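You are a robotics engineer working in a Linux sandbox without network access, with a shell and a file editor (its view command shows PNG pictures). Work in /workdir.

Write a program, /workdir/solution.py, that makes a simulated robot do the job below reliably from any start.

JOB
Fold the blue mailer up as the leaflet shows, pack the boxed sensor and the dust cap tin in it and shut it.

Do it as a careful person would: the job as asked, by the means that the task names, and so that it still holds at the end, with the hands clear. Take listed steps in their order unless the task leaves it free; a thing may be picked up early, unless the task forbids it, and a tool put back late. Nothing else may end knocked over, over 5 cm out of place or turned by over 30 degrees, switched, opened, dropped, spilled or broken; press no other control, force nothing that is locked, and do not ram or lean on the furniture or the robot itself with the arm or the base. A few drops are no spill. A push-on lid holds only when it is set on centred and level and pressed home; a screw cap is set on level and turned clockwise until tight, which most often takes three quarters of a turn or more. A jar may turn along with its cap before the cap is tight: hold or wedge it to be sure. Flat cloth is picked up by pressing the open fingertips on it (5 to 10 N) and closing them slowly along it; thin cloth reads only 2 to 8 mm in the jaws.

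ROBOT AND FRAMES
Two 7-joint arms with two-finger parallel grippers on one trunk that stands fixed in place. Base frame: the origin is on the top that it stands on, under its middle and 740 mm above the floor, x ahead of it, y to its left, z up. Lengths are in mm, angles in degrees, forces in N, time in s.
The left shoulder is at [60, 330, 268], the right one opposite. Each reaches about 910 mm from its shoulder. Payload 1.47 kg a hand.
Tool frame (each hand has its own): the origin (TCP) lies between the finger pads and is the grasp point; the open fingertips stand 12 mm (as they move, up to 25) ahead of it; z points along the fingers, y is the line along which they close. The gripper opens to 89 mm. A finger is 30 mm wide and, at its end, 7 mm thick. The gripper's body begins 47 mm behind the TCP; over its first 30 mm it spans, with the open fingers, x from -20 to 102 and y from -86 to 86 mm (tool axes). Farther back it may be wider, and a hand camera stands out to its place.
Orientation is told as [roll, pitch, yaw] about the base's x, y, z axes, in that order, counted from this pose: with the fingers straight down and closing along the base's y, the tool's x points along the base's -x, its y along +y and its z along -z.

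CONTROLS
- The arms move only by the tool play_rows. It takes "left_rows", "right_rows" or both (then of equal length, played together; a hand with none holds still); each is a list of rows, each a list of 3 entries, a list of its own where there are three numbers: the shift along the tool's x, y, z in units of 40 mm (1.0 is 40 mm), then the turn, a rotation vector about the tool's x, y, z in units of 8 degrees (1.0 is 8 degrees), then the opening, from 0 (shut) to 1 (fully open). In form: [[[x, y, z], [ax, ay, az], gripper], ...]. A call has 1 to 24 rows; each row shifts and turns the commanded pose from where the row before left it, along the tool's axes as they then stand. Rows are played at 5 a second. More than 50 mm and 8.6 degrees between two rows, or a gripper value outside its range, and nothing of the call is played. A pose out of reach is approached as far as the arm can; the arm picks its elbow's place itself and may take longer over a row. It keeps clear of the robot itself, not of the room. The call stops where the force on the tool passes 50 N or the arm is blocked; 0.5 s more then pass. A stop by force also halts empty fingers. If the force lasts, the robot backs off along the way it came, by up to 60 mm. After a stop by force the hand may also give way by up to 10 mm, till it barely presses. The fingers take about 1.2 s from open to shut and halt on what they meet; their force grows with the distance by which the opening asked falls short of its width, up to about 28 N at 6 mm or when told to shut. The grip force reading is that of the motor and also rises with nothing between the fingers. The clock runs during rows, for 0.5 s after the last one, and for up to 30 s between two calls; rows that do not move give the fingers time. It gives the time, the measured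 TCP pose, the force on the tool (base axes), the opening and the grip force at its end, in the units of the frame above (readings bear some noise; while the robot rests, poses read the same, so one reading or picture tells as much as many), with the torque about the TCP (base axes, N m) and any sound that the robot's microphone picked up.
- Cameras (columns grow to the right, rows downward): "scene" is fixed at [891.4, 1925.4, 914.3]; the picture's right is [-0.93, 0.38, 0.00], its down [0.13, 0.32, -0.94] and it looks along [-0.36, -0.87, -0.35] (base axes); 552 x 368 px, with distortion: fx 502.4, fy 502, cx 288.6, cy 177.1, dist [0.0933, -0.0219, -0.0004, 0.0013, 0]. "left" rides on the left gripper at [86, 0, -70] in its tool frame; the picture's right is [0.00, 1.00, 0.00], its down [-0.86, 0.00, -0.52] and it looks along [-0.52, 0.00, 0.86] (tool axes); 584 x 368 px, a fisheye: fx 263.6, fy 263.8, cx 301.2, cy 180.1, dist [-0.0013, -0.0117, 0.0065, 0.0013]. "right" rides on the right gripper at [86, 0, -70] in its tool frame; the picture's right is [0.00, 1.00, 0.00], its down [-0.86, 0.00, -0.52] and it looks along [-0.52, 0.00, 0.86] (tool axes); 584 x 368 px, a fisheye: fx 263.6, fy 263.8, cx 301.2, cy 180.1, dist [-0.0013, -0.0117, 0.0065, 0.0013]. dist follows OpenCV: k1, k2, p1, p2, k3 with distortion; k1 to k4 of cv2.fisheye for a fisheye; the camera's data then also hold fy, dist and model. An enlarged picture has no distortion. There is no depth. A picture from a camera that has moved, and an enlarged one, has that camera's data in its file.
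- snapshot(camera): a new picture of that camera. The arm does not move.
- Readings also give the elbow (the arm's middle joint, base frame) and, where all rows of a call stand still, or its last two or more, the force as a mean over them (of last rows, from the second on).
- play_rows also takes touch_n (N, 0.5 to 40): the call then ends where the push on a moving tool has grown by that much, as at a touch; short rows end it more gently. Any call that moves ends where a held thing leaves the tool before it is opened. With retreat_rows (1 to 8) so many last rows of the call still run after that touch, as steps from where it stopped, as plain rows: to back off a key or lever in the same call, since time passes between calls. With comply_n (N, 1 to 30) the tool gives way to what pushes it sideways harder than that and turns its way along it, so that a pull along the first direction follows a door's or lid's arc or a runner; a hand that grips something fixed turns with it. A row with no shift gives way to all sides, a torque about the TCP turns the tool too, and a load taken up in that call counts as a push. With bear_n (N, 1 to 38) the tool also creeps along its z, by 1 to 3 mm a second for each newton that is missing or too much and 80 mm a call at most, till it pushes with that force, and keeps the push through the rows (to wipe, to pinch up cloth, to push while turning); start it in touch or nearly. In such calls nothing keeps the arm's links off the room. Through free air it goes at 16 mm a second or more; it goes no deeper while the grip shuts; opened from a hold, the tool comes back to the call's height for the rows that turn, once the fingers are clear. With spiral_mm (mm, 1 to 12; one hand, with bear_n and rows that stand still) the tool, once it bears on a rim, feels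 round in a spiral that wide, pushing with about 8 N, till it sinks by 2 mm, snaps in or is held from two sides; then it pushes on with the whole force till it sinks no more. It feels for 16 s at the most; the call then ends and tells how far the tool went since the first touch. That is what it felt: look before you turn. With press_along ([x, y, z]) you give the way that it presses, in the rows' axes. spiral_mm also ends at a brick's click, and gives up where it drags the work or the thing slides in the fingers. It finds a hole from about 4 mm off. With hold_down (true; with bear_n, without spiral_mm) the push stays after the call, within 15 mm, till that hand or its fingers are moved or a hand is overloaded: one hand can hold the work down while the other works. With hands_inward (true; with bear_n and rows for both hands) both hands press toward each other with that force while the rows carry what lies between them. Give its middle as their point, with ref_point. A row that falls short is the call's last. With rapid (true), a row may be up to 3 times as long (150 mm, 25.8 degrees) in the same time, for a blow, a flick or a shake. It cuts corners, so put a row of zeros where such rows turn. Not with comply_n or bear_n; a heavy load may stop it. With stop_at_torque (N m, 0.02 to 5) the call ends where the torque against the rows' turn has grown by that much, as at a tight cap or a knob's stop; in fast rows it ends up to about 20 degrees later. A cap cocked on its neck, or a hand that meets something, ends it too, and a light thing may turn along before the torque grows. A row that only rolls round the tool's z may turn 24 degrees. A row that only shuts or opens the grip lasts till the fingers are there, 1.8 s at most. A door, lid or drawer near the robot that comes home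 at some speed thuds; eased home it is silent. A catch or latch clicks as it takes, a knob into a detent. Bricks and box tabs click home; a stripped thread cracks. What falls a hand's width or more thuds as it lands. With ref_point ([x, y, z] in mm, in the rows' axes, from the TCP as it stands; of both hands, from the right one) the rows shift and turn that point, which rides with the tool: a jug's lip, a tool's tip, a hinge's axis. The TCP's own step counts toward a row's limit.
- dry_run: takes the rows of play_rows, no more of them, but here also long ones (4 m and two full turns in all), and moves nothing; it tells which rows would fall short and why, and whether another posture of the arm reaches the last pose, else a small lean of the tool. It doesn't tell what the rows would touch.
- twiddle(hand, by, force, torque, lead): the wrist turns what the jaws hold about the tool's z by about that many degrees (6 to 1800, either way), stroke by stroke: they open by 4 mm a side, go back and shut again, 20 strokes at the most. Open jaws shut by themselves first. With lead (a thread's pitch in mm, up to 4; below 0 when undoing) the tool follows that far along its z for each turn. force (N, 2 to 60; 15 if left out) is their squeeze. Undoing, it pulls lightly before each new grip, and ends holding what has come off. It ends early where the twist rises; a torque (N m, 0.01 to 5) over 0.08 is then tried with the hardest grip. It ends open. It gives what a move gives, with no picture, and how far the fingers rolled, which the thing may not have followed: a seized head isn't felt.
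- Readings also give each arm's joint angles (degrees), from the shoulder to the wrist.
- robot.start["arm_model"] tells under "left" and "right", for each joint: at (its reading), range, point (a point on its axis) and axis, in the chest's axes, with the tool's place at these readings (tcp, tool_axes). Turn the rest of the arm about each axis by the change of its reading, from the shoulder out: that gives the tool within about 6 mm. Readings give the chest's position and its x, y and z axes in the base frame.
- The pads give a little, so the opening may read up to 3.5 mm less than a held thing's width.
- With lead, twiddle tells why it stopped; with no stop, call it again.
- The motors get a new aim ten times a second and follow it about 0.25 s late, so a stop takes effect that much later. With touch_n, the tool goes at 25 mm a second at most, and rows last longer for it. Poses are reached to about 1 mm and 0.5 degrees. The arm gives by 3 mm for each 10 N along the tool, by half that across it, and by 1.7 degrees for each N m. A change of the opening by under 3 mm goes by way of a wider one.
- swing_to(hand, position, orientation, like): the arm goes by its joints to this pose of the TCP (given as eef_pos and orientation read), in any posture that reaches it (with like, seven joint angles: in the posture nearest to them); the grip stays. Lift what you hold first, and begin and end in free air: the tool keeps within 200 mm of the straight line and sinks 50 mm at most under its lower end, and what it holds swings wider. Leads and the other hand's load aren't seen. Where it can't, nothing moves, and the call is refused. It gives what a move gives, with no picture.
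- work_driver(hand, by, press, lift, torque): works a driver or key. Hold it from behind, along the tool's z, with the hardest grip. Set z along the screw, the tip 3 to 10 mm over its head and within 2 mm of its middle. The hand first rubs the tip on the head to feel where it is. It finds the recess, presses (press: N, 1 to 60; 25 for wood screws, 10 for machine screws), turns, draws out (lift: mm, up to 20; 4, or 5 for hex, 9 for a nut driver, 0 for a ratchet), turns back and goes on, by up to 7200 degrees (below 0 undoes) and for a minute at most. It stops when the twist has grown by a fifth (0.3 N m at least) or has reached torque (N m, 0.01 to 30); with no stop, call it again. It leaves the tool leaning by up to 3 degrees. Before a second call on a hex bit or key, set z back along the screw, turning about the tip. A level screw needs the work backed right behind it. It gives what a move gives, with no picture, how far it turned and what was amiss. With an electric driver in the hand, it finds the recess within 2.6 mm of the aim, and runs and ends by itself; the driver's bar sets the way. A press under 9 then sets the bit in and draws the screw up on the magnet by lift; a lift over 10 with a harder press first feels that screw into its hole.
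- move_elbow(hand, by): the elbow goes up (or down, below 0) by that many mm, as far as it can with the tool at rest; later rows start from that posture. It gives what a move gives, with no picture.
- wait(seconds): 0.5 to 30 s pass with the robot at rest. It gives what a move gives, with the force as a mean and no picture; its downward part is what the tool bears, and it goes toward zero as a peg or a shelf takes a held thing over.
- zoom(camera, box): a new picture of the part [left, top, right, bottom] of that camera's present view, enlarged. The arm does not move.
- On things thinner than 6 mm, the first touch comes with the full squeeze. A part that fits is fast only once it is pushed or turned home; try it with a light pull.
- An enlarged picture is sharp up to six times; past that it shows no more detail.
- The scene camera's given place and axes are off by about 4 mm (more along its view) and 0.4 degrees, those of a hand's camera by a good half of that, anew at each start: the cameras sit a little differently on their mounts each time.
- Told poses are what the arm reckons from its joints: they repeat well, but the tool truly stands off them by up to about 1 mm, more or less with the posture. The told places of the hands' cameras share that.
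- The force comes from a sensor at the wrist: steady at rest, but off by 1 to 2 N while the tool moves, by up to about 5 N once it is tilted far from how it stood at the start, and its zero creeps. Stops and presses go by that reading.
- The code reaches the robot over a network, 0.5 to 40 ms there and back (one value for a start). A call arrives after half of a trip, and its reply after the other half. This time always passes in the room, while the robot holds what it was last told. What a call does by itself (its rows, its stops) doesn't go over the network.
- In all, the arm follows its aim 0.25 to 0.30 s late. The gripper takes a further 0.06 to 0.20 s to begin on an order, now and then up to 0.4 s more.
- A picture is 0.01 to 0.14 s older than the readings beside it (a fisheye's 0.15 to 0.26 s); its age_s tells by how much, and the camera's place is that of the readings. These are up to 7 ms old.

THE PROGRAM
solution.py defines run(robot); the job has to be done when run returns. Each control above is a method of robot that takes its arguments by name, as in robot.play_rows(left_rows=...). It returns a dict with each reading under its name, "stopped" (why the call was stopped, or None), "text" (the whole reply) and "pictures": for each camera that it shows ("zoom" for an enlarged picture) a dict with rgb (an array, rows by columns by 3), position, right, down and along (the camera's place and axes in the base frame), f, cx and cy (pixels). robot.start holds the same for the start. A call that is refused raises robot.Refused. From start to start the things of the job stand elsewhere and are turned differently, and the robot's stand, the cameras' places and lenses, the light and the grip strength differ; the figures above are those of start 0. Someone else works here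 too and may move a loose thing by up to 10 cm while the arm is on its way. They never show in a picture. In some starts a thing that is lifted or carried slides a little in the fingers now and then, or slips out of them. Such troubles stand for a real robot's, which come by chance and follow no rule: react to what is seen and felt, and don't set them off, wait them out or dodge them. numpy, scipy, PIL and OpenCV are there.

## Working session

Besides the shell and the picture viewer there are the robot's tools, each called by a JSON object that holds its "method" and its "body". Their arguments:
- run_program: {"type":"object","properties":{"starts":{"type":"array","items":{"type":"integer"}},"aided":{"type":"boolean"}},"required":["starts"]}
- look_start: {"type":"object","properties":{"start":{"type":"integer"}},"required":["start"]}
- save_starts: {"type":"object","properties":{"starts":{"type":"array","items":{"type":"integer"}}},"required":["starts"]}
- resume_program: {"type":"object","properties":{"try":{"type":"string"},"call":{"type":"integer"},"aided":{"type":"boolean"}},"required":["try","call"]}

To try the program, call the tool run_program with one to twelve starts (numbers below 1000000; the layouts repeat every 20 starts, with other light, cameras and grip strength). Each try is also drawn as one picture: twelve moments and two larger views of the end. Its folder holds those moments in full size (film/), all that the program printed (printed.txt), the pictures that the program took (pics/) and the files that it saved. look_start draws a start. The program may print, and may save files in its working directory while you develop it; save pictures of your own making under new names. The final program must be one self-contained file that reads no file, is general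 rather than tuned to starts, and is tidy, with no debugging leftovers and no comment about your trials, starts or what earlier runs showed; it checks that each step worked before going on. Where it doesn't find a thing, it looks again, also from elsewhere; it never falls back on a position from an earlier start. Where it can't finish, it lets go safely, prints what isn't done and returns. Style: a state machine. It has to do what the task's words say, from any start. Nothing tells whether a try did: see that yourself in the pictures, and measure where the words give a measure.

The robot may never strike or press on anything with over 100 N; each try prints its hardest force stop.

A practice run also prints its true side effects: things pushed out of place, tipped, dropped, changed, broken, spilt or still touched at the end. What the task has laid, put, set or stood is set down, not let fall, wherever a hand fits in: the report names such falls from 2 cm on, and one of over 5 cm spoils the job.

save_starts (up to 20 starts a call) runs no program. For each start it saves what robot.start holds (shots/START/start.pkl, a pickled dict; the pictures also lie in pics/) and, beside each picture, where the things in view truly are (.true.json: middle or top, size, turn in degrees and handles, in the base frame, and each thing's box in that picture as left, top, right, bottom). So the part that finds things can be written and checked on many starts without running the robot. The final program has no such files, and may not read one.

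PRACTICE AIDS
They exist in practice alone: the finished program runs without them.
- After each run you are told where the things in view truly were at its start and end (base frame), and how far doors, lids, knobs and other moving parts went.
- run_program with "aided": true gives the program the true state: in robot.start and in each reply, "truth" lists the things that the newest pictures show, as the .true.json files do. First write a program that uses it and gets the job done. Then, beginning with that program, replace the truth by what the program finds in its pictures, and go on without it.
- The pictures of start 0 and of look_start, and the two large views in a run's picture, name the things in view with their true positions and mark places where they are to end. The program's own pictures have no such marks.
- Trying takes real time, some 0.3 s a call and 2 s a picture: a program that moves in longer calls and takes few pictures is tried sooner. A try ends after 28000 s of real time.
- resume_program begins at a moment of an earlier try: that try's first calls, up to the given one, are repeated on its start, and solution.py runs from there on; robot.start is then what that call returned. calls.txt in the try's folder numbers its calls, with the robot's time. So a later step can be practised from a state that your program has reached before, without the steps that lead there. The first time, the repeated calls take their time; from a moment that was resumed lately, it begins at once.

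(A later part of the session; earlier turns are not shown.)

View /workdir/runs/002_start19/film.png

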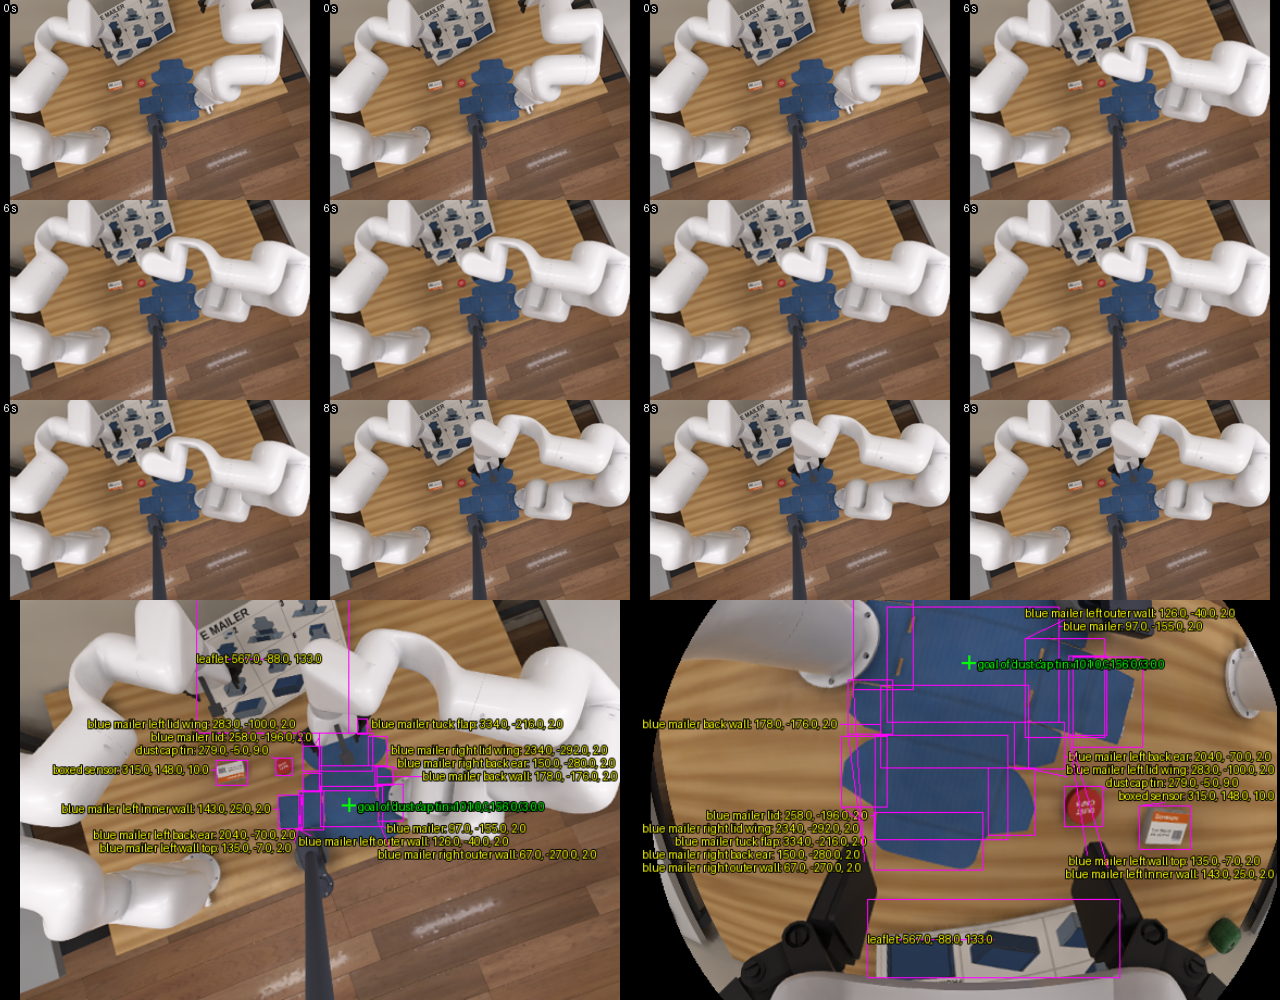

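View /workdir/runs/002_start19/pics/003_right.png

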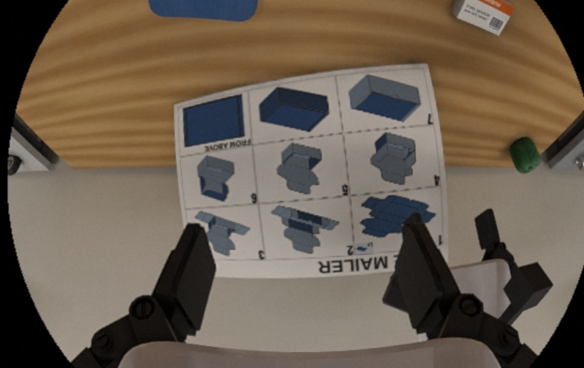

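View /workdir/runs/002_start19/pics/004_zoom.png

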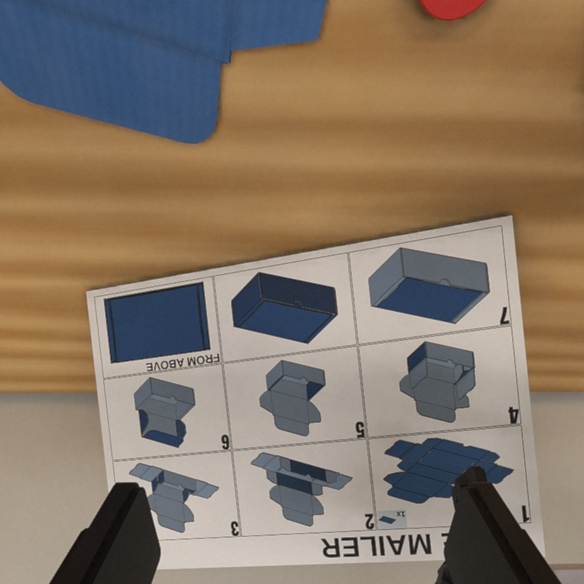

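View /workdir/runs/002_start19/pics/005_zoom.png

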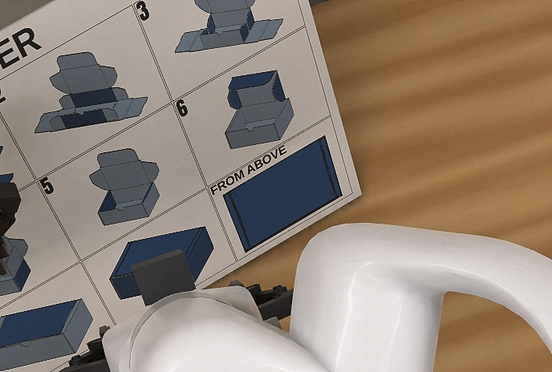

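```bash
cd /workdir; cat > solution.py <<'EOF'
import numpy as np
from PIL import Image
def run(robot):
    r=robot.swing_to(hand='right',position=[330,-90,340],orientation=[0,-30,0])
    r=robot.snapshot(camera='right')
    for j in range(3):
      for i in range(3):
        cx=[215,300,390][i]; cy=[100,150,195][j]
        r=robot.zoom(camera='right',box=[cx-50,cy-40,cx+50,cy+40])
    r=robot.swing_to(hand='right',position=[150,-130,260],orientation=[0,15,0])
    r=robot.snapshot(camera='right')
    r=robot.zoom(camera='right',box=[150,0,450,300])
EOF
```

```text
(no output)
```

{"method": "run_program", "body": {"starts": [19], "aided": true}}

```text
start 19: the program ran to its end; ended at 8 s after 14 calls; force stops 0; side effects: none; picture: runs/003_start19/film.png
truly, at the start (base frame, mm): blue mailer middle [97.0, -155.0, 2.0], turned -104.0 degrees; boxed sensor middle [315.0, 148.0, 10.0], turned 85.0 degrees; blue mailer inside top [101.0, -156.0, 3.0], turned -104.0 degrees; dust cap tin middle [279.0, -5.0, 9.0], turned -85.0 degrees; leaflet middle [567.0, -88.0, 133.0], turned -78.0 degrees; blue mailer left lid wing middle [283.0, -100.0, 2.0], turned to 0.0 degrees (shut 90.0, open 0.0); blue mailer tuck flap middle [334.0, -216.0, 2.0], turned to -0.0 degrees (shut 90.0, open 0.0); blue mailer left back ear middle [204.0, -70.0, 2.0], turned to 0.0 degrees (shut 90.0, open 0.0); blue mailer right lid wing middle [234.0, -292.0, 2.0], turned to 0.0 degrees (shut 90.0, open 0.0); blue mailer left inner wall middle [143.0, 25.0, 2.0], turned to 0.0 degrees (shut 90.0, open 0.0); blue mailer left wall top middle [135.0, -7.0, 2.0], turned to 0.0 degrees (shut 90.0, open 0.0); blue mailer lid middle [258.0, -196.0, 2.0], turned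 to -0.0 degrees (shut 90.0, open 0.0); blue mailer left outer wall middle [126.0, -40.0, 2.0], turned to -0.0 degrees (shut 90.0, open 0.0); blue mailer right back ear middle [150.0, -280.0, 2.0], turned to 0.0 degrees (shut 90.0, open 0.0); blue mailer back wall middle [178.0, -176.0, 2.0], turned to -0.0 degrees (shut 90.0, open 0.0)
truly, at the end (base frame, mm): blue mailer middle [97.0, -155.0, 2.0], turned -104.0 degrees; boxed sensor middle [315.0, 148.0, 10.0], turned 85.0 degrees; blue mailer inside top [101.0, -156.0, 3.0], turned -104.0 degrees; dust cap tin middle [279.0, -5.0, 9.0], turned -85.0 degrees; leaflet middle [567.0, -88.0, 133.0], turned -78.0 degrees; blue mailer back wall middle [178.0, -176.0, 2.0], turned to -0.0 degrees (shut 90.0, open 0.0); blue mailer left back ear middle [204.0, -70.0, 2.0], turned to 0.0 degrees (shut 90.0, open 0.0); blue mailer left outer wall middle [126.0, -40.0, 2.0], turned to -0.0 degrees (shut 90.0, open 0.0); blue mailer left wall top middle [135.0, -7.0, 2.0], turned to 0.0 degrees (shut 90.0, open 0.0); blue mailer lid middle [258.0, -196.0, 2.0], turned to -0.0 degrees (shut 90.0, open 0.0); blue mailer front wall middle [16.0, -134.0, 2.0], turned to 0.0 degrees (shut 90.0, open 0.0); blue mailer left lid wing middle [283.0, -100.0, 2.0], turned to 0.0 degrees (shut 90.0, open 0.0); blue mailer left front ear middle [44.0, -29.0, 2.0], turned to -0.0 degrees (shut 90.0, open 0.0); blue mailer right back ear middle [150.0, -280.0, 2.0], turned to 0.0 degrees (shut 90.0, open 0.0); blue mailer left inner wall middle [143.0, 25.0, 2.0], turned to 0.0 degrees (shut 90.0, open 0.0); blue mailer right outer wall middle [67.0, -270.0, 2.0], turned to -0.0 degrees (shut 90.0, open 0.0)
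truly, parts that move: blue mailer left lid wing turns from 90 (shut) to 0 (open) degrees: 0 at the start, 0 to 0 on the way, 0 at the end; blue mailer tuck flap turns from 90 (shut) to 0 (open) degrees: -0 at the start, -0 to -0 on the way, -0 at the end; blue mailer left back ear turns from 90 (shut) to 0 (open) degrees: 0 at the start, 0 to 0 on the way, 0 at the end; blue mailer right lid wing turns from 90 (shut) to 0 (open) degrees: 0 at the start, 0 to 0 on the way, 0 at the end; blue mailer left inner wall turns from 90 (shut) to 0 (open) degrees: 0 at the start, 0 to 0 on the way, 0 at the end; blue mailer left wall top turns from 90 (shut) to 0 (open) degrees: 0 at the start, 0 to 0 on the way, 0 at the end; blue mailer lid turns from 90 (shut) to 0 (open) degrees: -0 at the start, -0 to -0 on the way, -0 at the end; blue mailer left outer wall turns from 90 (shut) to 0 (open) degrees: -0 at the start, -0 to -0 on the way, -0 at the end
```

```bash
cd /workdir; ls runs/003_start19/pics; python3 -c "
from PIL import Image
import glob
fs=sorted(glob.glob('runs/003_start19/pics/*zoom.png'))
ims=[Image.open(f) for f in fs[:9]]
w,h=ims[0].size;print(w,h)
W=Image.new('RGB',(w*3,h*3))
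for i,im in enumerate(ims): W.paste(im,((i%3)*w,(i//3)*h))
W.rotate(180).save('pics/leaflet.png')
"
```

```text
000_left.json
000_left.png
000_right.json
000_right.png
000_scene.json
000_scene.png
003_right.json
003_right.png
004_zoom.json
004_zoom.png
005_zoom.json
005_zoom.png
006_zoom.json
006_zoom.png
007_zoom.json
007_zoom.png
008_zoom.json
008_zoom.png
009_zoom.json
009_zoom.png
010_zoom.json
010_zoom.png
011_zoom.json
011_zoom.png
012_zoom.json
012_zoom.png
014_right.json
014_right.png
015_zoom.json
015_zoom.png
584 584
```

View /workdir/pics/leaflet.png

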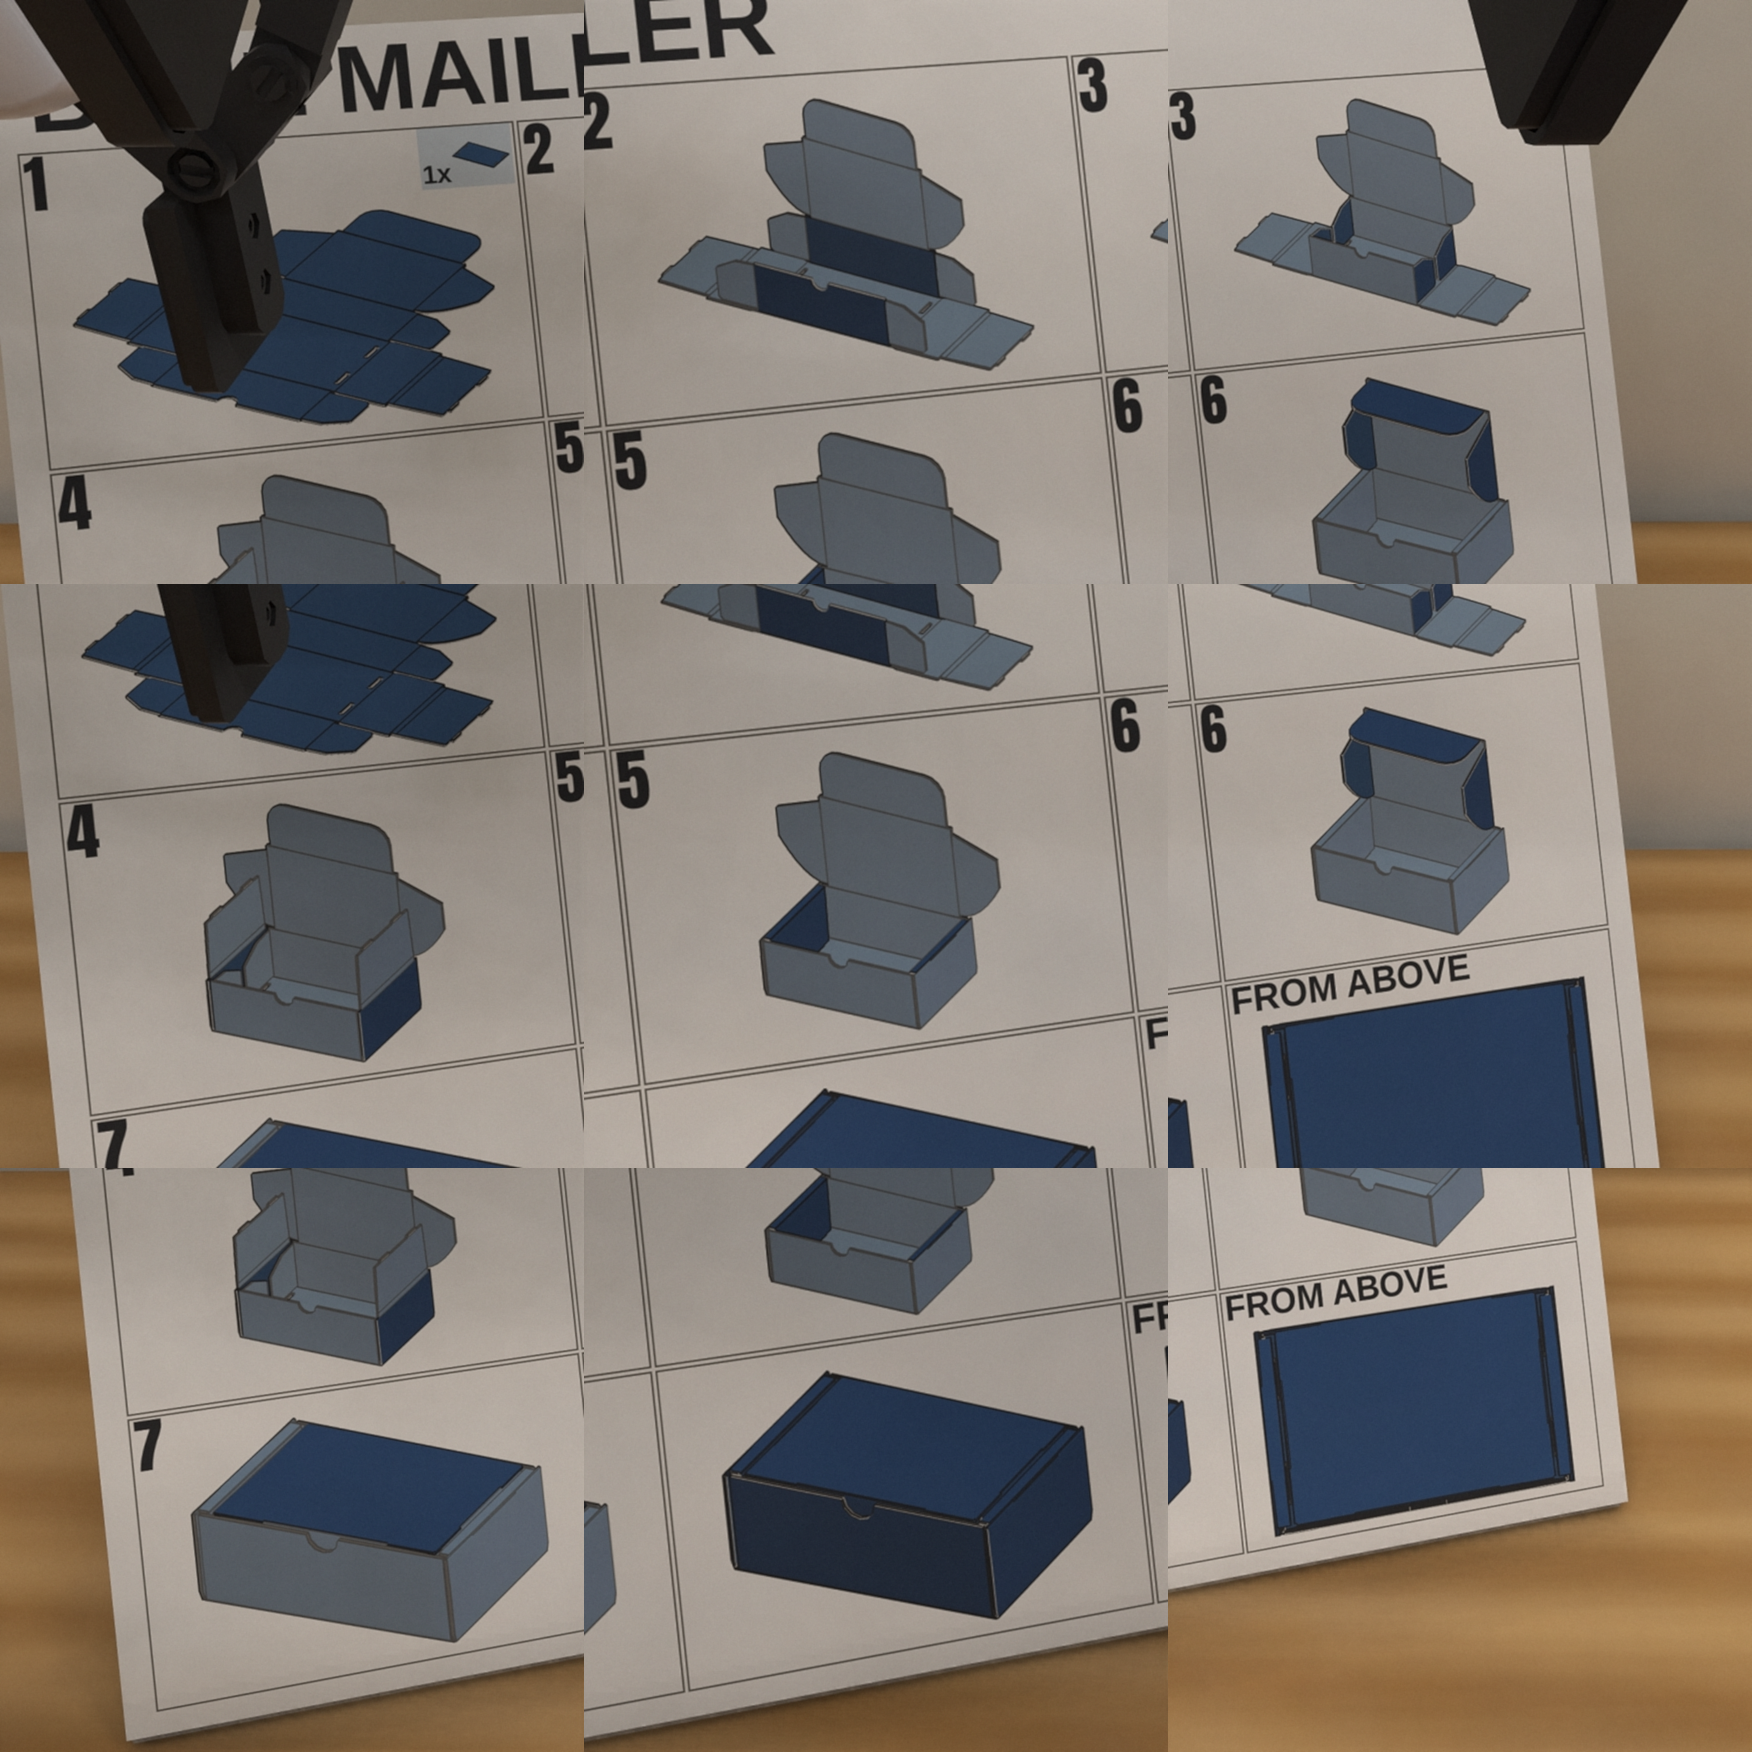

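View /workdir/runs/003_start19/pics/015_zoom.png

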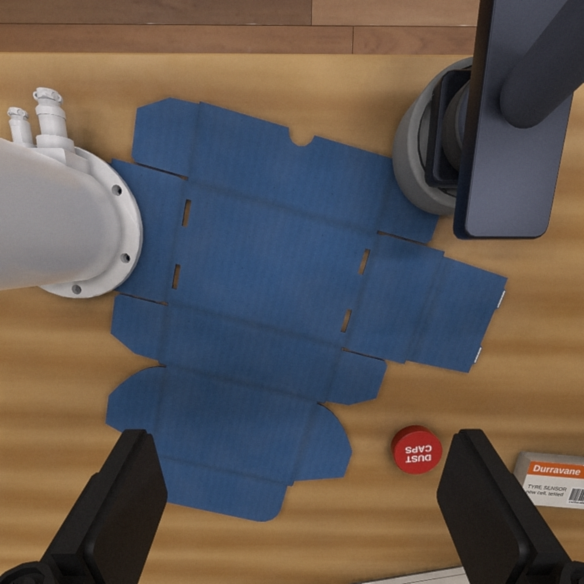

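View /workdir/runs/003_start19/pics/014_right.png

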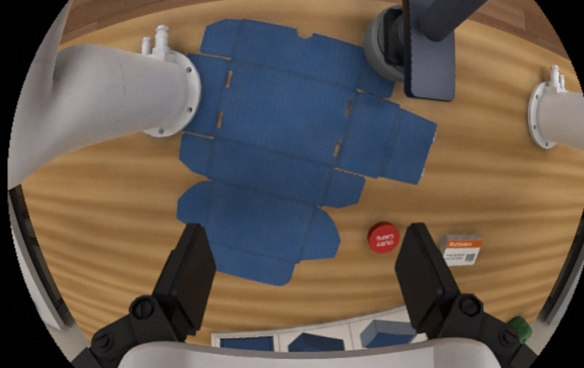

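```bash
cd /workdir; python3 - <<'EOF'
import json,numpy as np,collections
acc=collections.defaultdict(list)
for i in range(20):
    th={}
    for c in ['scene','left','right']:
        for t in json.load(open(f'shots/{i}/pics/000_{c}.true.json'))['things']: th[t['name']]=t
    m=th['blue mailer'];a=np.radians(m['yaw']);c=np.array(m['centre'][:2])
    R=np.array([[np.cos(a),np.sin(a)],[-np.sin(a),np.cos(a)]])
    for n,t in th.items():
        if 'pivot' in t:
            acc[n].append(np.r_[R@(np.array(t['centre'][:2])-c),R@(np.array(t['pivot'][:2])-c),R@np.array(t['axis'][:2]), R@(np.array(t['handles'][0][:2])-c) if 'handles' in t else [0,0]])
for n,v in sorted(acc.items()): print(f'{n:36s}',len(v),np.round(np.mean(v,0),1))
EOF
python3 -c "
import pkgutil
print([m.name for m in pkgutil.iter_modules() if 'site-packages' in str(getattr(m.module_finder,'path',''))])
import cv2,scipy,numpy;print(cv2.__version__,scipy.__version__,numpy.__version__)"; which gcc g++ cc
```

```text
blue mailer back wall                16 [ 0.1 84.   0.1 53.4  1.  -0.   0.   0. ]
blue mailer front wall               18 [  0.1 -83.7   0.1 -53.7  -1.   -0.    0.    0. ]
blue mailer left back ear            17 [-108.3   82.7  -84.8   84.6    0.     1.  -126.2   78.8]
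blue mailer left front ear           18 [-108.5  -82.7  -84.8  -84.9   -0.     1.  -126.2  -78.8]
blue mailer left inner wall          18 [-1.861e+02  1.000e-01 -1.560e+02  0.000e+00  0.000e+00  1.000e+00
 -2.084e+02 -0.000e+00]
blue mailer left lid wing            5 [ -98.7  167.1  -76.4  165.1    0.     1.  -120.4  177.8]
blue mailer left outer wall          18 [-1.191e+02 -0.000e+00 -8.830e+01  1.000e-01  0.000e+00  1.000e+00
  0.000e+00  0.000e+00]
blue mailer left wall top            18 [-1.528e+02  1.000e-01 -1.493e+02  1.000e-01  0.000e+00  1.000e+00
  0.000e+00  0.000e+00]
blue mailer lid                      5 [  0.5 166.3   0.2 114.5   1.   -0.    0.    0. ]
blue mailer right back ear           17 [108.6  82.6  85.   84.7  -0.   -1.  126.5  78.6]
blue mailer right front ear          18 [108.6 -82.6  84.9 -84.8   0.   -1.  126.4 -79. ]
blue mailer right inner wall         17 [ 1.863e+02 -0.000e+00  1.563e+02 -2.000e-01  0.000e+00 -1.000e+00
  2.084e+02 -1.000e-01]
blue mailer right lid wing           4 [ 99.9 166.4  77.5 164.5  -0.   -1.  121.6 177. ]
blue mailer right outer wall         18 [ 1.191e+02 -1.000e-01  8.840e+01 -1.000e-01  0.000e+00 -1.000e+00
  0.000e+00  0.000e+00]
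blue mailer right wall top           18 [153.1  -0.2 149.4   0.    0.   -1.    0.    0. ]
blue mailer tuck flap                4 [  0.8 245.1   0.8 218.2   1.   -0.    0.7 264. ]
['OpenGL', 'PIL', 'absl', 'etils', 'fsspec', 'glfw', 'importlib_resources', 'mujoco', 'numpy', 'scipy', 'typing_extensions', 'zipp']
4.12.0 1.16.1 2.3.5which: no gcc in (/usr/local/sbin:/usr/local/bin:/usr/sbin:/usr/bin:/sbin:/bin)
which: no g++ in (/usr/local/sbin:/usr/local/bin:/usr/sbin:/usr/bin:/sbin:/bin)
which: no cc in (/usr/local/sbin:/usr/local/bin:/usr/sbin:/usr/bin:/sbin:/bin)
```

```bash
mkdir -p /workdir/dev; cd /workdir; cat > dev/lib0.py <<'EOF'
import numpy as np, time, json
from scipy.spatial.transform import Rotation as Rot
np.set_printoptions(precision=1,suppress=True,linewidth=200)
R0=np.diag([-1.,1.,-1.])
def rot_from_rpy(o): return Rot.from_euler('xyz',o,degrees=True).as_matrix()@R0
def rpy_from_rot(R): return Rot.from_matrix(R@R0).as_euler('xyz',degrees=True)
def Rz(a): return Rot.from_euler('z',a,degrees=True).as_matrix()
def Ry(a): return Rot.from_euler('y',a,degrees=True).as_matrix()
def Rx(a): return Rot.from_euler('x',a,degrees=True).as_matrix()
def A(*v): return np.array(v,float)
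class Bot:
    def __init__(s,robot):
        s.r=robot; s.last=robot.start; s.truth={}
        s.take(robot.start)
        s.grip={h:min(1,s.last[h+'_finger_gap']/89) for h in('left','right')}
    def take(s,r):
        if 'left_eef_pos' in r: s.last=r
        if 'truth' in r:
            tr=r['truth']
            if isinstance(tr,dict): tr=tr.get('things',tr)
            s.fresh=[t['name'].replace('blue mailer ','') for t in tr]
            for t in tr: s.truth[t['name'].replace('blue mailer ','')]=t
        return r
    def pose(s,h): return np.array(s.last[h+'_eef_pos'],float),rot_from_rpy(s.last[h+'_orientation'])
    def rows(s,h,wps,step=30,turn=6,start=None):
        p,R=start or s.pose(h); g=s.grip[h]; out=[]
        for w in wps:
            q=np.array(w[0],float); Q=w[1] if len(w)>1 and w[1] is not None else R; g1=w[2] if len(w)>2 and w[2] is not None else g
            rv=Rot.from_matrix(R.T@Q).as_rotvec(degrees=True)
            n=max(1,int(np.ceil(max(np.linalg.norm(q-p)/step,np.linalg.norm(rv)/turn)-1e-6)))
            for i in range(n):
                out.append([list(map(float,R.T@(q-p)/(n-i)/40)),list(map(float,rv/n/8)),float(g1)])
                p=p+(q-p)/(n-i); R=R@Rot.from_rotvec(rv/n,degrees=True).as_matrix()
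            g=g1
        s.grip[h]=g
        return out
    def move(s,h,wps,step=30,turn=6,**kw):
        rows=s.rows(h,wps,step,turn)
        for i in range(0,len(rows),24):
            r=s.take(s.r.play_rows(**{h+'_rows':rows[i:i+24]},**kw))
            if r['stopped']: break
        return r
    def still(s,h,n,g=None,**kw):
        if g is not None: s.grip[h]=g
        return s.take(s.r.play_rows(**{h+'_rows':[[[0,0,0],[0,0,0],s.grip[h]]]*n},**kw))
    def swing(s,h,p,R,like=None):
        kw={} if like is None else {'like':list(map(float,like))}
        return s.take(s.r.swing_to(hand=h,position=list(map(float,p)),orientation=list(map(float,rpy_from_rot(R))),**kw))
    def snap(s,c): return s.take(s.r.snapshot(camera=c))
    def show(s,h,tag=''):
        l=s.last
        print(f"[{tag}] t{l['t']} {h} p{l[h+'_eef_pos']} o{l[h+'_orientation']} F{l[h+'_force']} gap{l[h+'_finger_gap']} stop:{l['stopped']}")
    def angles(s):
        m=s.truth['blue mailer']
        return f"box {m['centre']} {m['yaw']} tilt{m['tilt']} "+' '.join(f"{''.join(w[0] for w in n.split())}={s.truth[n]['now']:.0f}" for n in sorted(s.fresh) if 'now' in s.truth[n])
    def frame(s):
        m=s.truth['blue mailer']; return A(m['centre'][0],m['centre'][1],0),Rz(m['yaw'])
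EOF
cat > dev/e1.py <<'EOF'
def run(robot):
    b=Bot(robot)
    print(type(robot.start['truth']), str(robot.start['truth'])[:300])
    c,M=b.frame()
    W=lambda x,y,z:c+M@A(x,y,z)
    # left hand holds the floor, tilted away
    RL=Ry(0)@Rx(-30)@Rz(-90)@R0
    r=b.move('left',[(W(40,20,200),RL,0)]); b.show('left','above'); print(r.keys()); print(r['text'])
    r=b.move('left',[(W(40,20,45),RL,0)]); b.show('left','near')
    r=b.move('left',[(W(40,20,10),RL,0)],step=5,touch_n=3); b.show('left','touch'); print(r['text'][-300:])
    r=b.still('left',5,bear_n=15,hold_down=True); b.show('left','hold'); print(r['text'][-300:])
    RR=Rx(0)@Rz(90)@R0
    b.move('right',[(W(-50,-160,200),RR,0)]); b.show('right','above')
    b.move('right',[(W(-50,-130,40),RR,0)]); b.show('right','near')
    b.move('right',[(W(-50,-130,10),RR,0)],step=5,touch_n=2); b.show('right','touch')
    r=b.still('right',3); b.show('right','rest')
    b.snap('scene'); print(b.angles())
    b.snap('right'); b.snap('left')
EOF
cat dev/lib0.py dev/e1.py > solution.py
```

```text
(no output)
```

{"method": "run_program", "body": {"starts": [6], "aided": true}}

```text
start 6: the program ran to its end; ended at 16 s after 12 calls; force stops 0; side effects: none; picture: runs/004_start6/film.png
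truly, at the start (base frame, mm): blue mailer middle [211.0, 130.0, 2.0], turned 90.0 degrees; boxed sensor middle [317.0, -60.0, 10.0], turned 67.0 degrees; blue mailer inside top [207.0, 130.0, 3.0], turned 90.0 degrees; dust cap tin middle [302.0, -199.0, 9.0], turned 39.0 degrees; blue mailer right front ear middle [293.0, 239.0, 2.0], turned to -0.0 degrees (shut 90.0, open 0.0); blue mailer front wall middle [295.0, 131.0, 2.0], turned to 0.0 degrees (shut 90.0, open 0.0); blue mailer right wall top middle [210.0, 283.0, 2.0], turned to 0.0 degrees (shut 90.0, open 0.0); blue mailer right outer wall middle [211.0, 249.0, 2.0], turned to -0.0 degrees (shut 90.0, open 0.0); blue mailer right inner wall middle [210.0, 317.0, 2.0], turned to 0.0 degrees (shut 90.0, open 0.0); blue mailer left inner wall middle [212.0, -56.0, 2.0], turned to 0.0 degrees (shut 90.0, open 0.0); blue mailer left front ear middle [295.0, 23.0, 2.0], turned to -0.0 degrees (shut 90.0, open 0.0); blue mailer left wall top middle [212.0, -22.0, 2.0], turned to 0.0 degrees (shut 90.0, open 0.0); blue mailer left outer wall middle [212.0, 11.0, 2.0], turned to -0.0 degrees (shut 90.0, open 0.0); blue mailer right back ear middle [128.0, 238.0, 2.0], turned to 0.0 degrees (shut 90.0, open 0.0); blue mailer back wall middle [127.0, 130.0, 2.0], turned to -0.0 degrees (shut 90.0, open 0.0); blue mailer left back ear middle [129.0, 21.0, 2.0], turned to 0.0 degrees (shut 90.0, open 0.0)
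truly, at the end (base frame, mm): blue mailer middle [211.0, 130.0, 2.0], turned 90.0 degrees; boxed sensor middle [317.0, -60.0, 10.0], turned 67.0 degrees; blue mailer inside top [207.0, 130.0, 3.0], turned 90.0 degrees; dust cap tin middle [302.0, -199.0, 9.0], turned 39.0 degrees; blue mailer front wall middle [295.0, 131.0, 2.0], turned to 0.0 degrees (shut 90.0, open 0.0); blue mailer left front ear middle [295.0, 23.0, 2.0], turned to -0.0 degrees (shut 90.0, open 0.0); blue mailer left outer wall middle [212.0, 11.0, 2.0], turned to -0.0 degrees (shut 90.0, open 0.0); blue mailer left wall top middle [212.0, -22.0, 2.0], turned to 0.0 degrees (shut 90.0, open 0.0); blue mailer right front ear middle [293.0, 239.0, 2.0], turned to -0.0 degrees (shut 90.0, open 0.0); blue mailer right outer wall middle [211.0, 249.0, 2.0], turned to -0.0 degrees (shut 90.0, open 0.0); blue mailer left inner wall middle [212.0, -56.0, 2.0], turned to 0.0 degrees (shut 90.0, open 0.0); blue mailer back wall middle [127.0, 130.0, 2.0], turned to -0.0 degrees (shut 90.0, open 0.0); blue mailer right wall top middle [210.0, 283.0, 2.0], turned to 0.0 degrees (shut 90.0, open 0.0); blue mailer right back ear middle [128.0, 238.0, 2.0], turned to 0.0 degrees (shut 90.0, open 0.0); blue mailer left back ear middle [129.0, 21.0, 2.0], turned to 0.0 degrees (shut 90.0, open 0.0); blue mailer right inner wall middle [210.0, 317.0, 2.0], turned to 0.0 degrees (shut 90.0, open 0.0)
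truly, parts that move: blue mailer right front ear turns from 90 (shut) to 0 (open) degrees: -0 at the start, -0 to -0 on the way, -0 at the end; blue mailer front wall turns from 90 (shut) to 0 (open) degrees: 0 at the start, 0 to 0 on the way, 0 at the end; blue mailer right wall top turns from 90 (shut) to 0 (open) degrees: 0 at the start, 0 to 0 on the way, 0 at the end; blue mailer right outer wall turns from 90 (shut) to 0 (open) degrees: -0 at the start, -0 to -0 on the way, -0 at the end; blue mailer right inner wall turns from 90 (shut) to 0 (open) degrees: 0 at the start, 0 to 0 on the way, 0 at the end; blue mailer left inner wall turns from 90 (shut) to 0 (open) degrees: 0 at the start, 0 to 0 on the way, 0 at the end; blue mailer left front ear turns from 90 (shut) to 0 (open) degrees: -0 at the start, -0 to -0 on the way, -0 at the end; blue mailer left wall top turns from 90 (shut) to 0 (open) degrees: 0 at the start, 0 to 0 on the way, 0 at the end
e tool's z of", 'chest position', 'chest axes', 'truth', 'pictures'])
t: 3.4
left_eef_pos: [231.8, 185.4, 205.8]
left_orientation: [-3.5, -25.8, -74.5]
left_force: [-0.3, 0.0, 0.1]
left_torque: [0.0, -0.03, 0.01]
left_finger_gap: 0.0
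left_grasp_force: 23.3
left_joint angles: [89.7, -115.8, -49.2, 169.1, -52.8, 96.6, -175.0]
left_elbow: [98.0, 608.8, 170.9]
left hand out of reach, approached as far as the arm can: row 14 (row 14: joint 2, 7 at its end (1 is at the shoulder); short by 8.0 mm and 3.0 degrees)
right_eef_pos: [365.5, -140.1, 335.5]
right_orientation: [0.0, 0.2, -0.2]
right_force: [0.0, -0.1, -0.2]
right_torque: [0.02, 0.0, 0.0]
right_finger_gap: 88.8
right_grasp_force: 0.0
right_joint angles: [60.4, -25.3, -22.5, 121.6, -9.4, 82.2, -138.6]
right_elbow: [37.1, -411.0, 554.1]
left joints allow a turn about the tool's z of: [0.0, -360.0]
chest position: [-0.0, 0.0, 267.9]
chest axes: [[1.0, 0.0, 0.0], [0.0, 1.0, 0.0], [0.0, 0.0, 1.0]]
[near] t4.1 left p[231.3, 184.4, 203.0] o[-3.6, -25.7, -75.0] F[-0.2, 0.3, 0.2] gap0.0 stop:None
[touch] t6.0 left p[228.6, 179.6, 195.2] o[-3.7, -25.2, -75.0] F[-0.2, 0.1, 0.1] gap0.0 stop:None
ger_gap: 88.8
right_grasp_force: 0.0
right_joint angles: [60.4, -25.3, -22.5, 121.6, -9.4, 82.2, -138.6]
right_elbow: [37.1, -411.0, 554.1]
left joints allow a turn about the tool's z of: [0.0, -360.0]
chest position: [-0.0, 0.0, 267.9]
chest axes: [[1.0, 0.0, 0.0], [0.0, 1.0, 0.0], [0.0, 0.0, 1.0]]
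[hold] t7.6 left p[229.9, 168.3, 172.2] o[-3.7, -25.2, -75.0] F[-0.1, 0.2, 0.0] gap0.0 stop:None
ger_gap: 88.8
right_grasp_force: 0.1
right_joint angles: [60.4, -25.3, -22.5, 121.6, -9.4, 82.2, -138.6]
right_elbow: [37.1, -411.0, 554.1]
left joints allow a turn about the tool's z of: [0.0, -360.0]
chest position: [-0.0, 0.0, 267.9]
chest axes: [[1.0, 0.0, 0.0], [0.0, 1.0, 0.0], [0.0, 0.0, 1.0]]
[above] t11.5 right p[371.3, 80.5, 199.0] o[-0.1, -0.2, 89.8] F[-0.2, -0.2, -0.2] gap0.0 stop:None
[near] t13.2 right p[340.8, 79.3, 40.1] o[0.1, 0.0, 90.2] F[0.0, -0.1, -0.1] gap0.0 stop:None
[touch] t14.9 right p[340.5, 79.4, 24.7] o[0.0, 0.1, 90.2] F[-0.2, -0.2, 0.5] gap0.0 stop:stopped in row 6 (right hand): the force on the tool changed by as much as was asked; the commanded pose now lies on the row's line, as far along as the tool got
[rest] t16.0 right p[340.6, 79.3, 24.7] o[0.0, 0.0, 90.2] F[-0.1, 0.1, 0.1] gap0.0 stop:None
box [211.0, 130.0, 2.0] 90.0 tilt0 bw=-0 fw=0 lbe=0 lfe=-0 liw=0 low=-0 lwt=0 rbe=0 rfe=-0 riw=0 row=-0 rwt=0
```

```bash
cd /workdir; cat > dev/kin0.py <<'EOF'
def axis_rot(a,t):
    c,s=np.cos(t),np.sin(t); x,y,z=a; C=1-c
    return np.array([[c+x*x*C,x*y*C-z*s,x*z*C+y*s],[y*x*C+z*s,c+y*y*C,y*z*C-x*s],[z*x*C-y*s,z*y*C+x*s,c+z*z*C]])
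class Arm:
    def __init__(s,start,h):
        m=start['arm_model'][h]; C=np.array(start['chest axes']).T; o=np.array(start['chest position'])
        s.at=np.array(m['at']); s.lim=np.array(m['range'])
        s.pt=np.array(m['point'])@C.T+o; ax=np.array(m['axis'])@C.T; s.ax=ax/np.linalg.norm(ax,axis=1)[:,None]
        s.tcp=C@np.array(m['tcp'])+o; s.R=C@Rot.from_matrix(np.array(m['tool_axes']).T).as_matrix()
    def fk(s,q):
        R=np.eye(3); t=np.zeros(3); P=np.empty((7,3)); X=np.empty((7,3))
        for i,d in enumerate(np.radians(q-s.at)):
            P[i]=R@s.pt[i]+t; X[i]=R@s.ax[i]
            R=R@axis_rot(s.ax[i],d); t=P[i]-R@s.pt[i]
        return R@s.tcp+t,R@s.R,P,X
    def ik(s,p,R,q,pull=0.0,iters=60):
        q=np.array(q,float); mid=s.lim.mean(1); half=(s.lim[:,1]-s.lim[:,0])/2
        for k in range(iters):
            t,Q,P,X=s.fk(q)
            e=np.r_[(p-t)/300,Rot.from_matrix(R@Q.T).as_rotvec()]
            err=np.linalg.norm(e)
            if err<1e-4 and (pull==0 or k>25): break
            J=np.vstack([np.cross(X,t-P).T/300,X.T])
            Ji=J.T@np.linalg.inv(J@J.T+(1e-4+0.02*min(err,1))*np.eye(6))
            dq=Ji@e
            if pull and k<iters-8: dq-=pull*(np.eye(7)-Ji@J)@(((q-mid)/half)**5)
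            dq=np.degrees(dq); dq*=min(1,25/max(1e-9,abs(dq).max()))
            q=np.clip(q+dq,s.lim[:,0],s.lim[:,1])
        return q,err
    def margin(s,q): return min((q-s.lim[:,0]).min(),(s.lim[:,1]-q).min())
    def best(s,p,R,n=12,seed=0):
        rng=np.random.default_rng(seed); out=[]
        for k in range(n):
            q0=A(rng.uniform(-90,90),rng.uniform(-50,30),rng.uniform(-40,40),rng.uniform(30,120),rng.uniform(-40,40),rng.uniform(30,100),rng.uniform(-170,170))
            q,e=s.ik(p,R,q0,pull=0.3)
            if e<2e-3: out.append((s.margin(q)-0.15*abs(q[2])-0.1*abs(q[4]),q))
        out.sort(key=lambda a:-a[0])
        return out[0][1] if out else None
EOF
cat dev/lib0.py dev/kin0.py > dev/t.py; cat >> dev/t.py <<'EOF'
import pickle
for i in (0,6):
  st=pickle.load(open(f'shots/{i}/start.pkl','rb'))
  for h in ('left','right'):
    a=Arm(st,h); t,R,P,X=a.fk(np.zeros(7)); print(h,t,R.round(3).tolist()); print(P.tolist()); print(X.round(3).tolist())
a=Arm(st,'left'); print(a.fk(A(89.7, -115.8, -49.2, 169.1, -52.8, 96.6, -175.0))[:1])
for h in('left','right'):
  a=Arm(st,h)
  for yaw in range(-180,180,30): print(h,yaw,a.best(A(260,0,40),Rz(yaw)@R0))
EOF
python3 dev/t.py | sed 's/\(\.[0-9][0-9]\)[0-9]*/\1/g'
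```

```text
left [ -41.1  330.1 1150.4] [[-1.0, -0.0, -0.0], [0.0, -1.0, 0.0], [-0.0, 0.0, 1.0]]
[[60.0, 330.2, 268.0], [60.0, 330.2, 268.0], [59.99, 330.22, 561.03], [112.46, 330.17, 561.01], [34.91, 330.27, 903.54], [34.91, 330.27, 903.54], [-41.11, 330.21, 1000.60]]
[[0.0, 0.0, -1.0], [0.0, 1.0, 0.0], [-0.0, -0.0, -1.0], [0.0, 1.0, 0.0], [-0.0, 0.0, -1.0], [0.0, 1.0, 0.0], [0.0, -0.0, -1.0]]
right [ -41.  -329.8 1150.2] [[-1.0, 0.0, 0.0], [-0.0, -1.0, 0.0], [0.0, 0.0, 1.0]]
[[60.0, -329.8, 268.0], [60.0, -329.8, 268.0], [60.01, -329.83, 561.03], [112.55, -329.77, 561.01], [35.08, -329.79, 903.48], [35.08, -329.79, 903.48], [-41.00, -329.81, 1000.44]]
[[0.0, 0.0, 1.0], [-0.0, 1.0, 0.0], [0.0, 0.0, 1.0], [-0.0, 1.0, -0.0], [0.0, 0.0, 1.0], [-0.0, 1.0, -0.0], [0.0, 0.0, 1.0]]
left [ -40.9  330.  1150.2] [[-1.0, -0.0, 0.0], [0.0, -1.0, -0.0], [0.0, -0.0, 1.0]]
[[60.06, 329.98, 267.9], [60.06, 329.98, 267.9], [60.10, 329.98, 560.89], [112.57, 330.04, 560.92], [35.08, 330.00, 903.45], [35.08, 330.00, 903.45], [-40.88, 329.98, 1000.43]]
[[0.0, 0.0, -1.0], [0.0, 1.0, 0.0], [0.0, 0.0, -1.0], [0.0, 1.0, 0.0], [0.0, 0.0, -1.0], [0.0, 1.0, 0.0], [-0.0, 0.0, -1.0]]
right [ -41.1 -330.  1150.2] [[-1.0, -0.0, 0.0], [0.0, -1.0, -0.0], [0.0, -0.0, 1.0]]
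[[59.93, -330.01, 267.9], [59.93, -330.01, 267.9], [59.95, -330.02, 560.93], [112.41, -330.03, 560.94], [34.95, -330.03, 903.43], [34.95, -330.03, 903.43], [-41.09, -330.06, 1000.36]]
[[0.0, 0.0, 1.0], [0.0, 1.0, 0.0], [0.0, -0.0, 1.0], [0.0, 1.0, 0.0], [0.0, -0.0, 1.0], [0.0, 1.0, 0.0], [0.0, -0.0, 1.0]]
(array([231.9, 185.3, 205.6]),)
left -180 [ 69.4   5.9 -10.3 146.5   2.3  27.7  57.1]
left -150 [ 47.7   6.   10.8 146.5  -2.4  27.7  90.6]
left -120 [ 54.2   5.9   4.4 146.5  -1.   27.7 119.5]
left -90 [ 89.9   6.8 -30.2 146.4   7.3  27.9 143.4]
left -60 [ -26.    49.6   82.9  140.8  -65.9   55.8 -135.3]
left -30 [  21.7    7.3   35.9  146.3   -9.1   28.  -144.5]
left 0 [  61.5    5.8   -2.7  146.5    0.6   27.7 -121.6]
left 30 [ 57.9   5.8   0.9 146.5  -0.2  27.7 -91.1]
left 60 [ 58.4   5.8   0.3 146.5  -0.1  27.7 -61.2]
left 90 [ 61.2   5.8  -2.4 146.5   0.5  27.7 -31.6]
left 120 [ 64.    5.9  -5.  146.5   1.1  27.7  -2. ]
left 150 [ 66.6   5.9  -7.6 146.5   1.7  27.7  27.6]
right -180 [ 69.4   6.  -10.3 146.4   2.3  27.7  57.1]
right -150 [ 66.6   5.9  -7.6 146.4   1.7  27.7  27.5]
right -120 [ 63.9   5.9  -5.  146.4   1.1  27.7  -2. ]
right -90 [ 61.2   5.9  -2.4 146.4   0.5  27.7 -31.6]
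right -60 [ 58.4   5.9   0.4 146.4  -0.1  27.7 -61.2]
right -30 [ 57.8   5.9   0.9 146.4  -0.2  27.7 -91.1]
right 0 [  61.5    5.9   -2.6  146.4    0.6   27.7 -121.6]
right 30 [  21.7    7.4   36.   146.3   -9.2   28.  -144.4]
right 60 [ -26.    49.6   82.9  140.8  -66.    55.9 -135.3]
right 90 [ 89.9   6.8 -30.2 146.4   7.4  27.9 143.4]
right 120 [ 54.3   5.9   4.4 146.5  -1.   27.7 119.5]
right 150 [ 47.7   6.   10.8 146.4  -2.4  27.7  90.5]
```

```bash
cd /workdir; cat >> dev/lib0.py <<'EOF'
CAM=A(86,0,-70); CAMR=np.array([[0,1,0],[-0.8564,0,-0.5164],[-0.5164,0,0.8564]]).T
def look_pose(eye,target,down):
    a=target-eye; a/=np.linalg.norm(a); d=down-a*(down@a); d/=np.linalg.norm(d)
    R=np.array([np.cross(d,a),d,a]).T@CAMR.T
    R=Rot.from_matrix(R).as_matrix()
    return eye-R@CAM,R
EOF
cat > dev/e2.py <<'EOF'
import pickle
def run(robot):
    b=Bot(robot); arm={h:Arm(robot.start,h) for h in('left','right')}
    p,R=look_pose(A(400,200,300),A(400,-150,300),A(0,0,1))
    q=arm['left'].best(p,R); print(q)
    b.swing('left',p,R,q)
    out=[]
    for yaw in (0,-90):
        p=A(400,-150,260);R=Rz(yaw)@R0
        b.swing('right',p,R,arm['right'].best(p,R))
        for g in (1,0.45,0):
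            b.still('right',8,g)
            r=robot.zoom(camera='left',box=[200,80,400,280]); out.append((b.pose('right'),b.last['right_finger_gap'],r['pictures']['zoom']))
            r=robot.zoom(camera='left',box=[255,130,345,220]); out.append((b.pose('right'),b.last['right_finger_gap'],r['pictures']['zoom']))
    pickle.dump(out,open('grip.pkl','wb'))
EOF
cat dev/lib0.py dev/kin0.py dev/e2.py > solution.py
```

```text
(no output)
```

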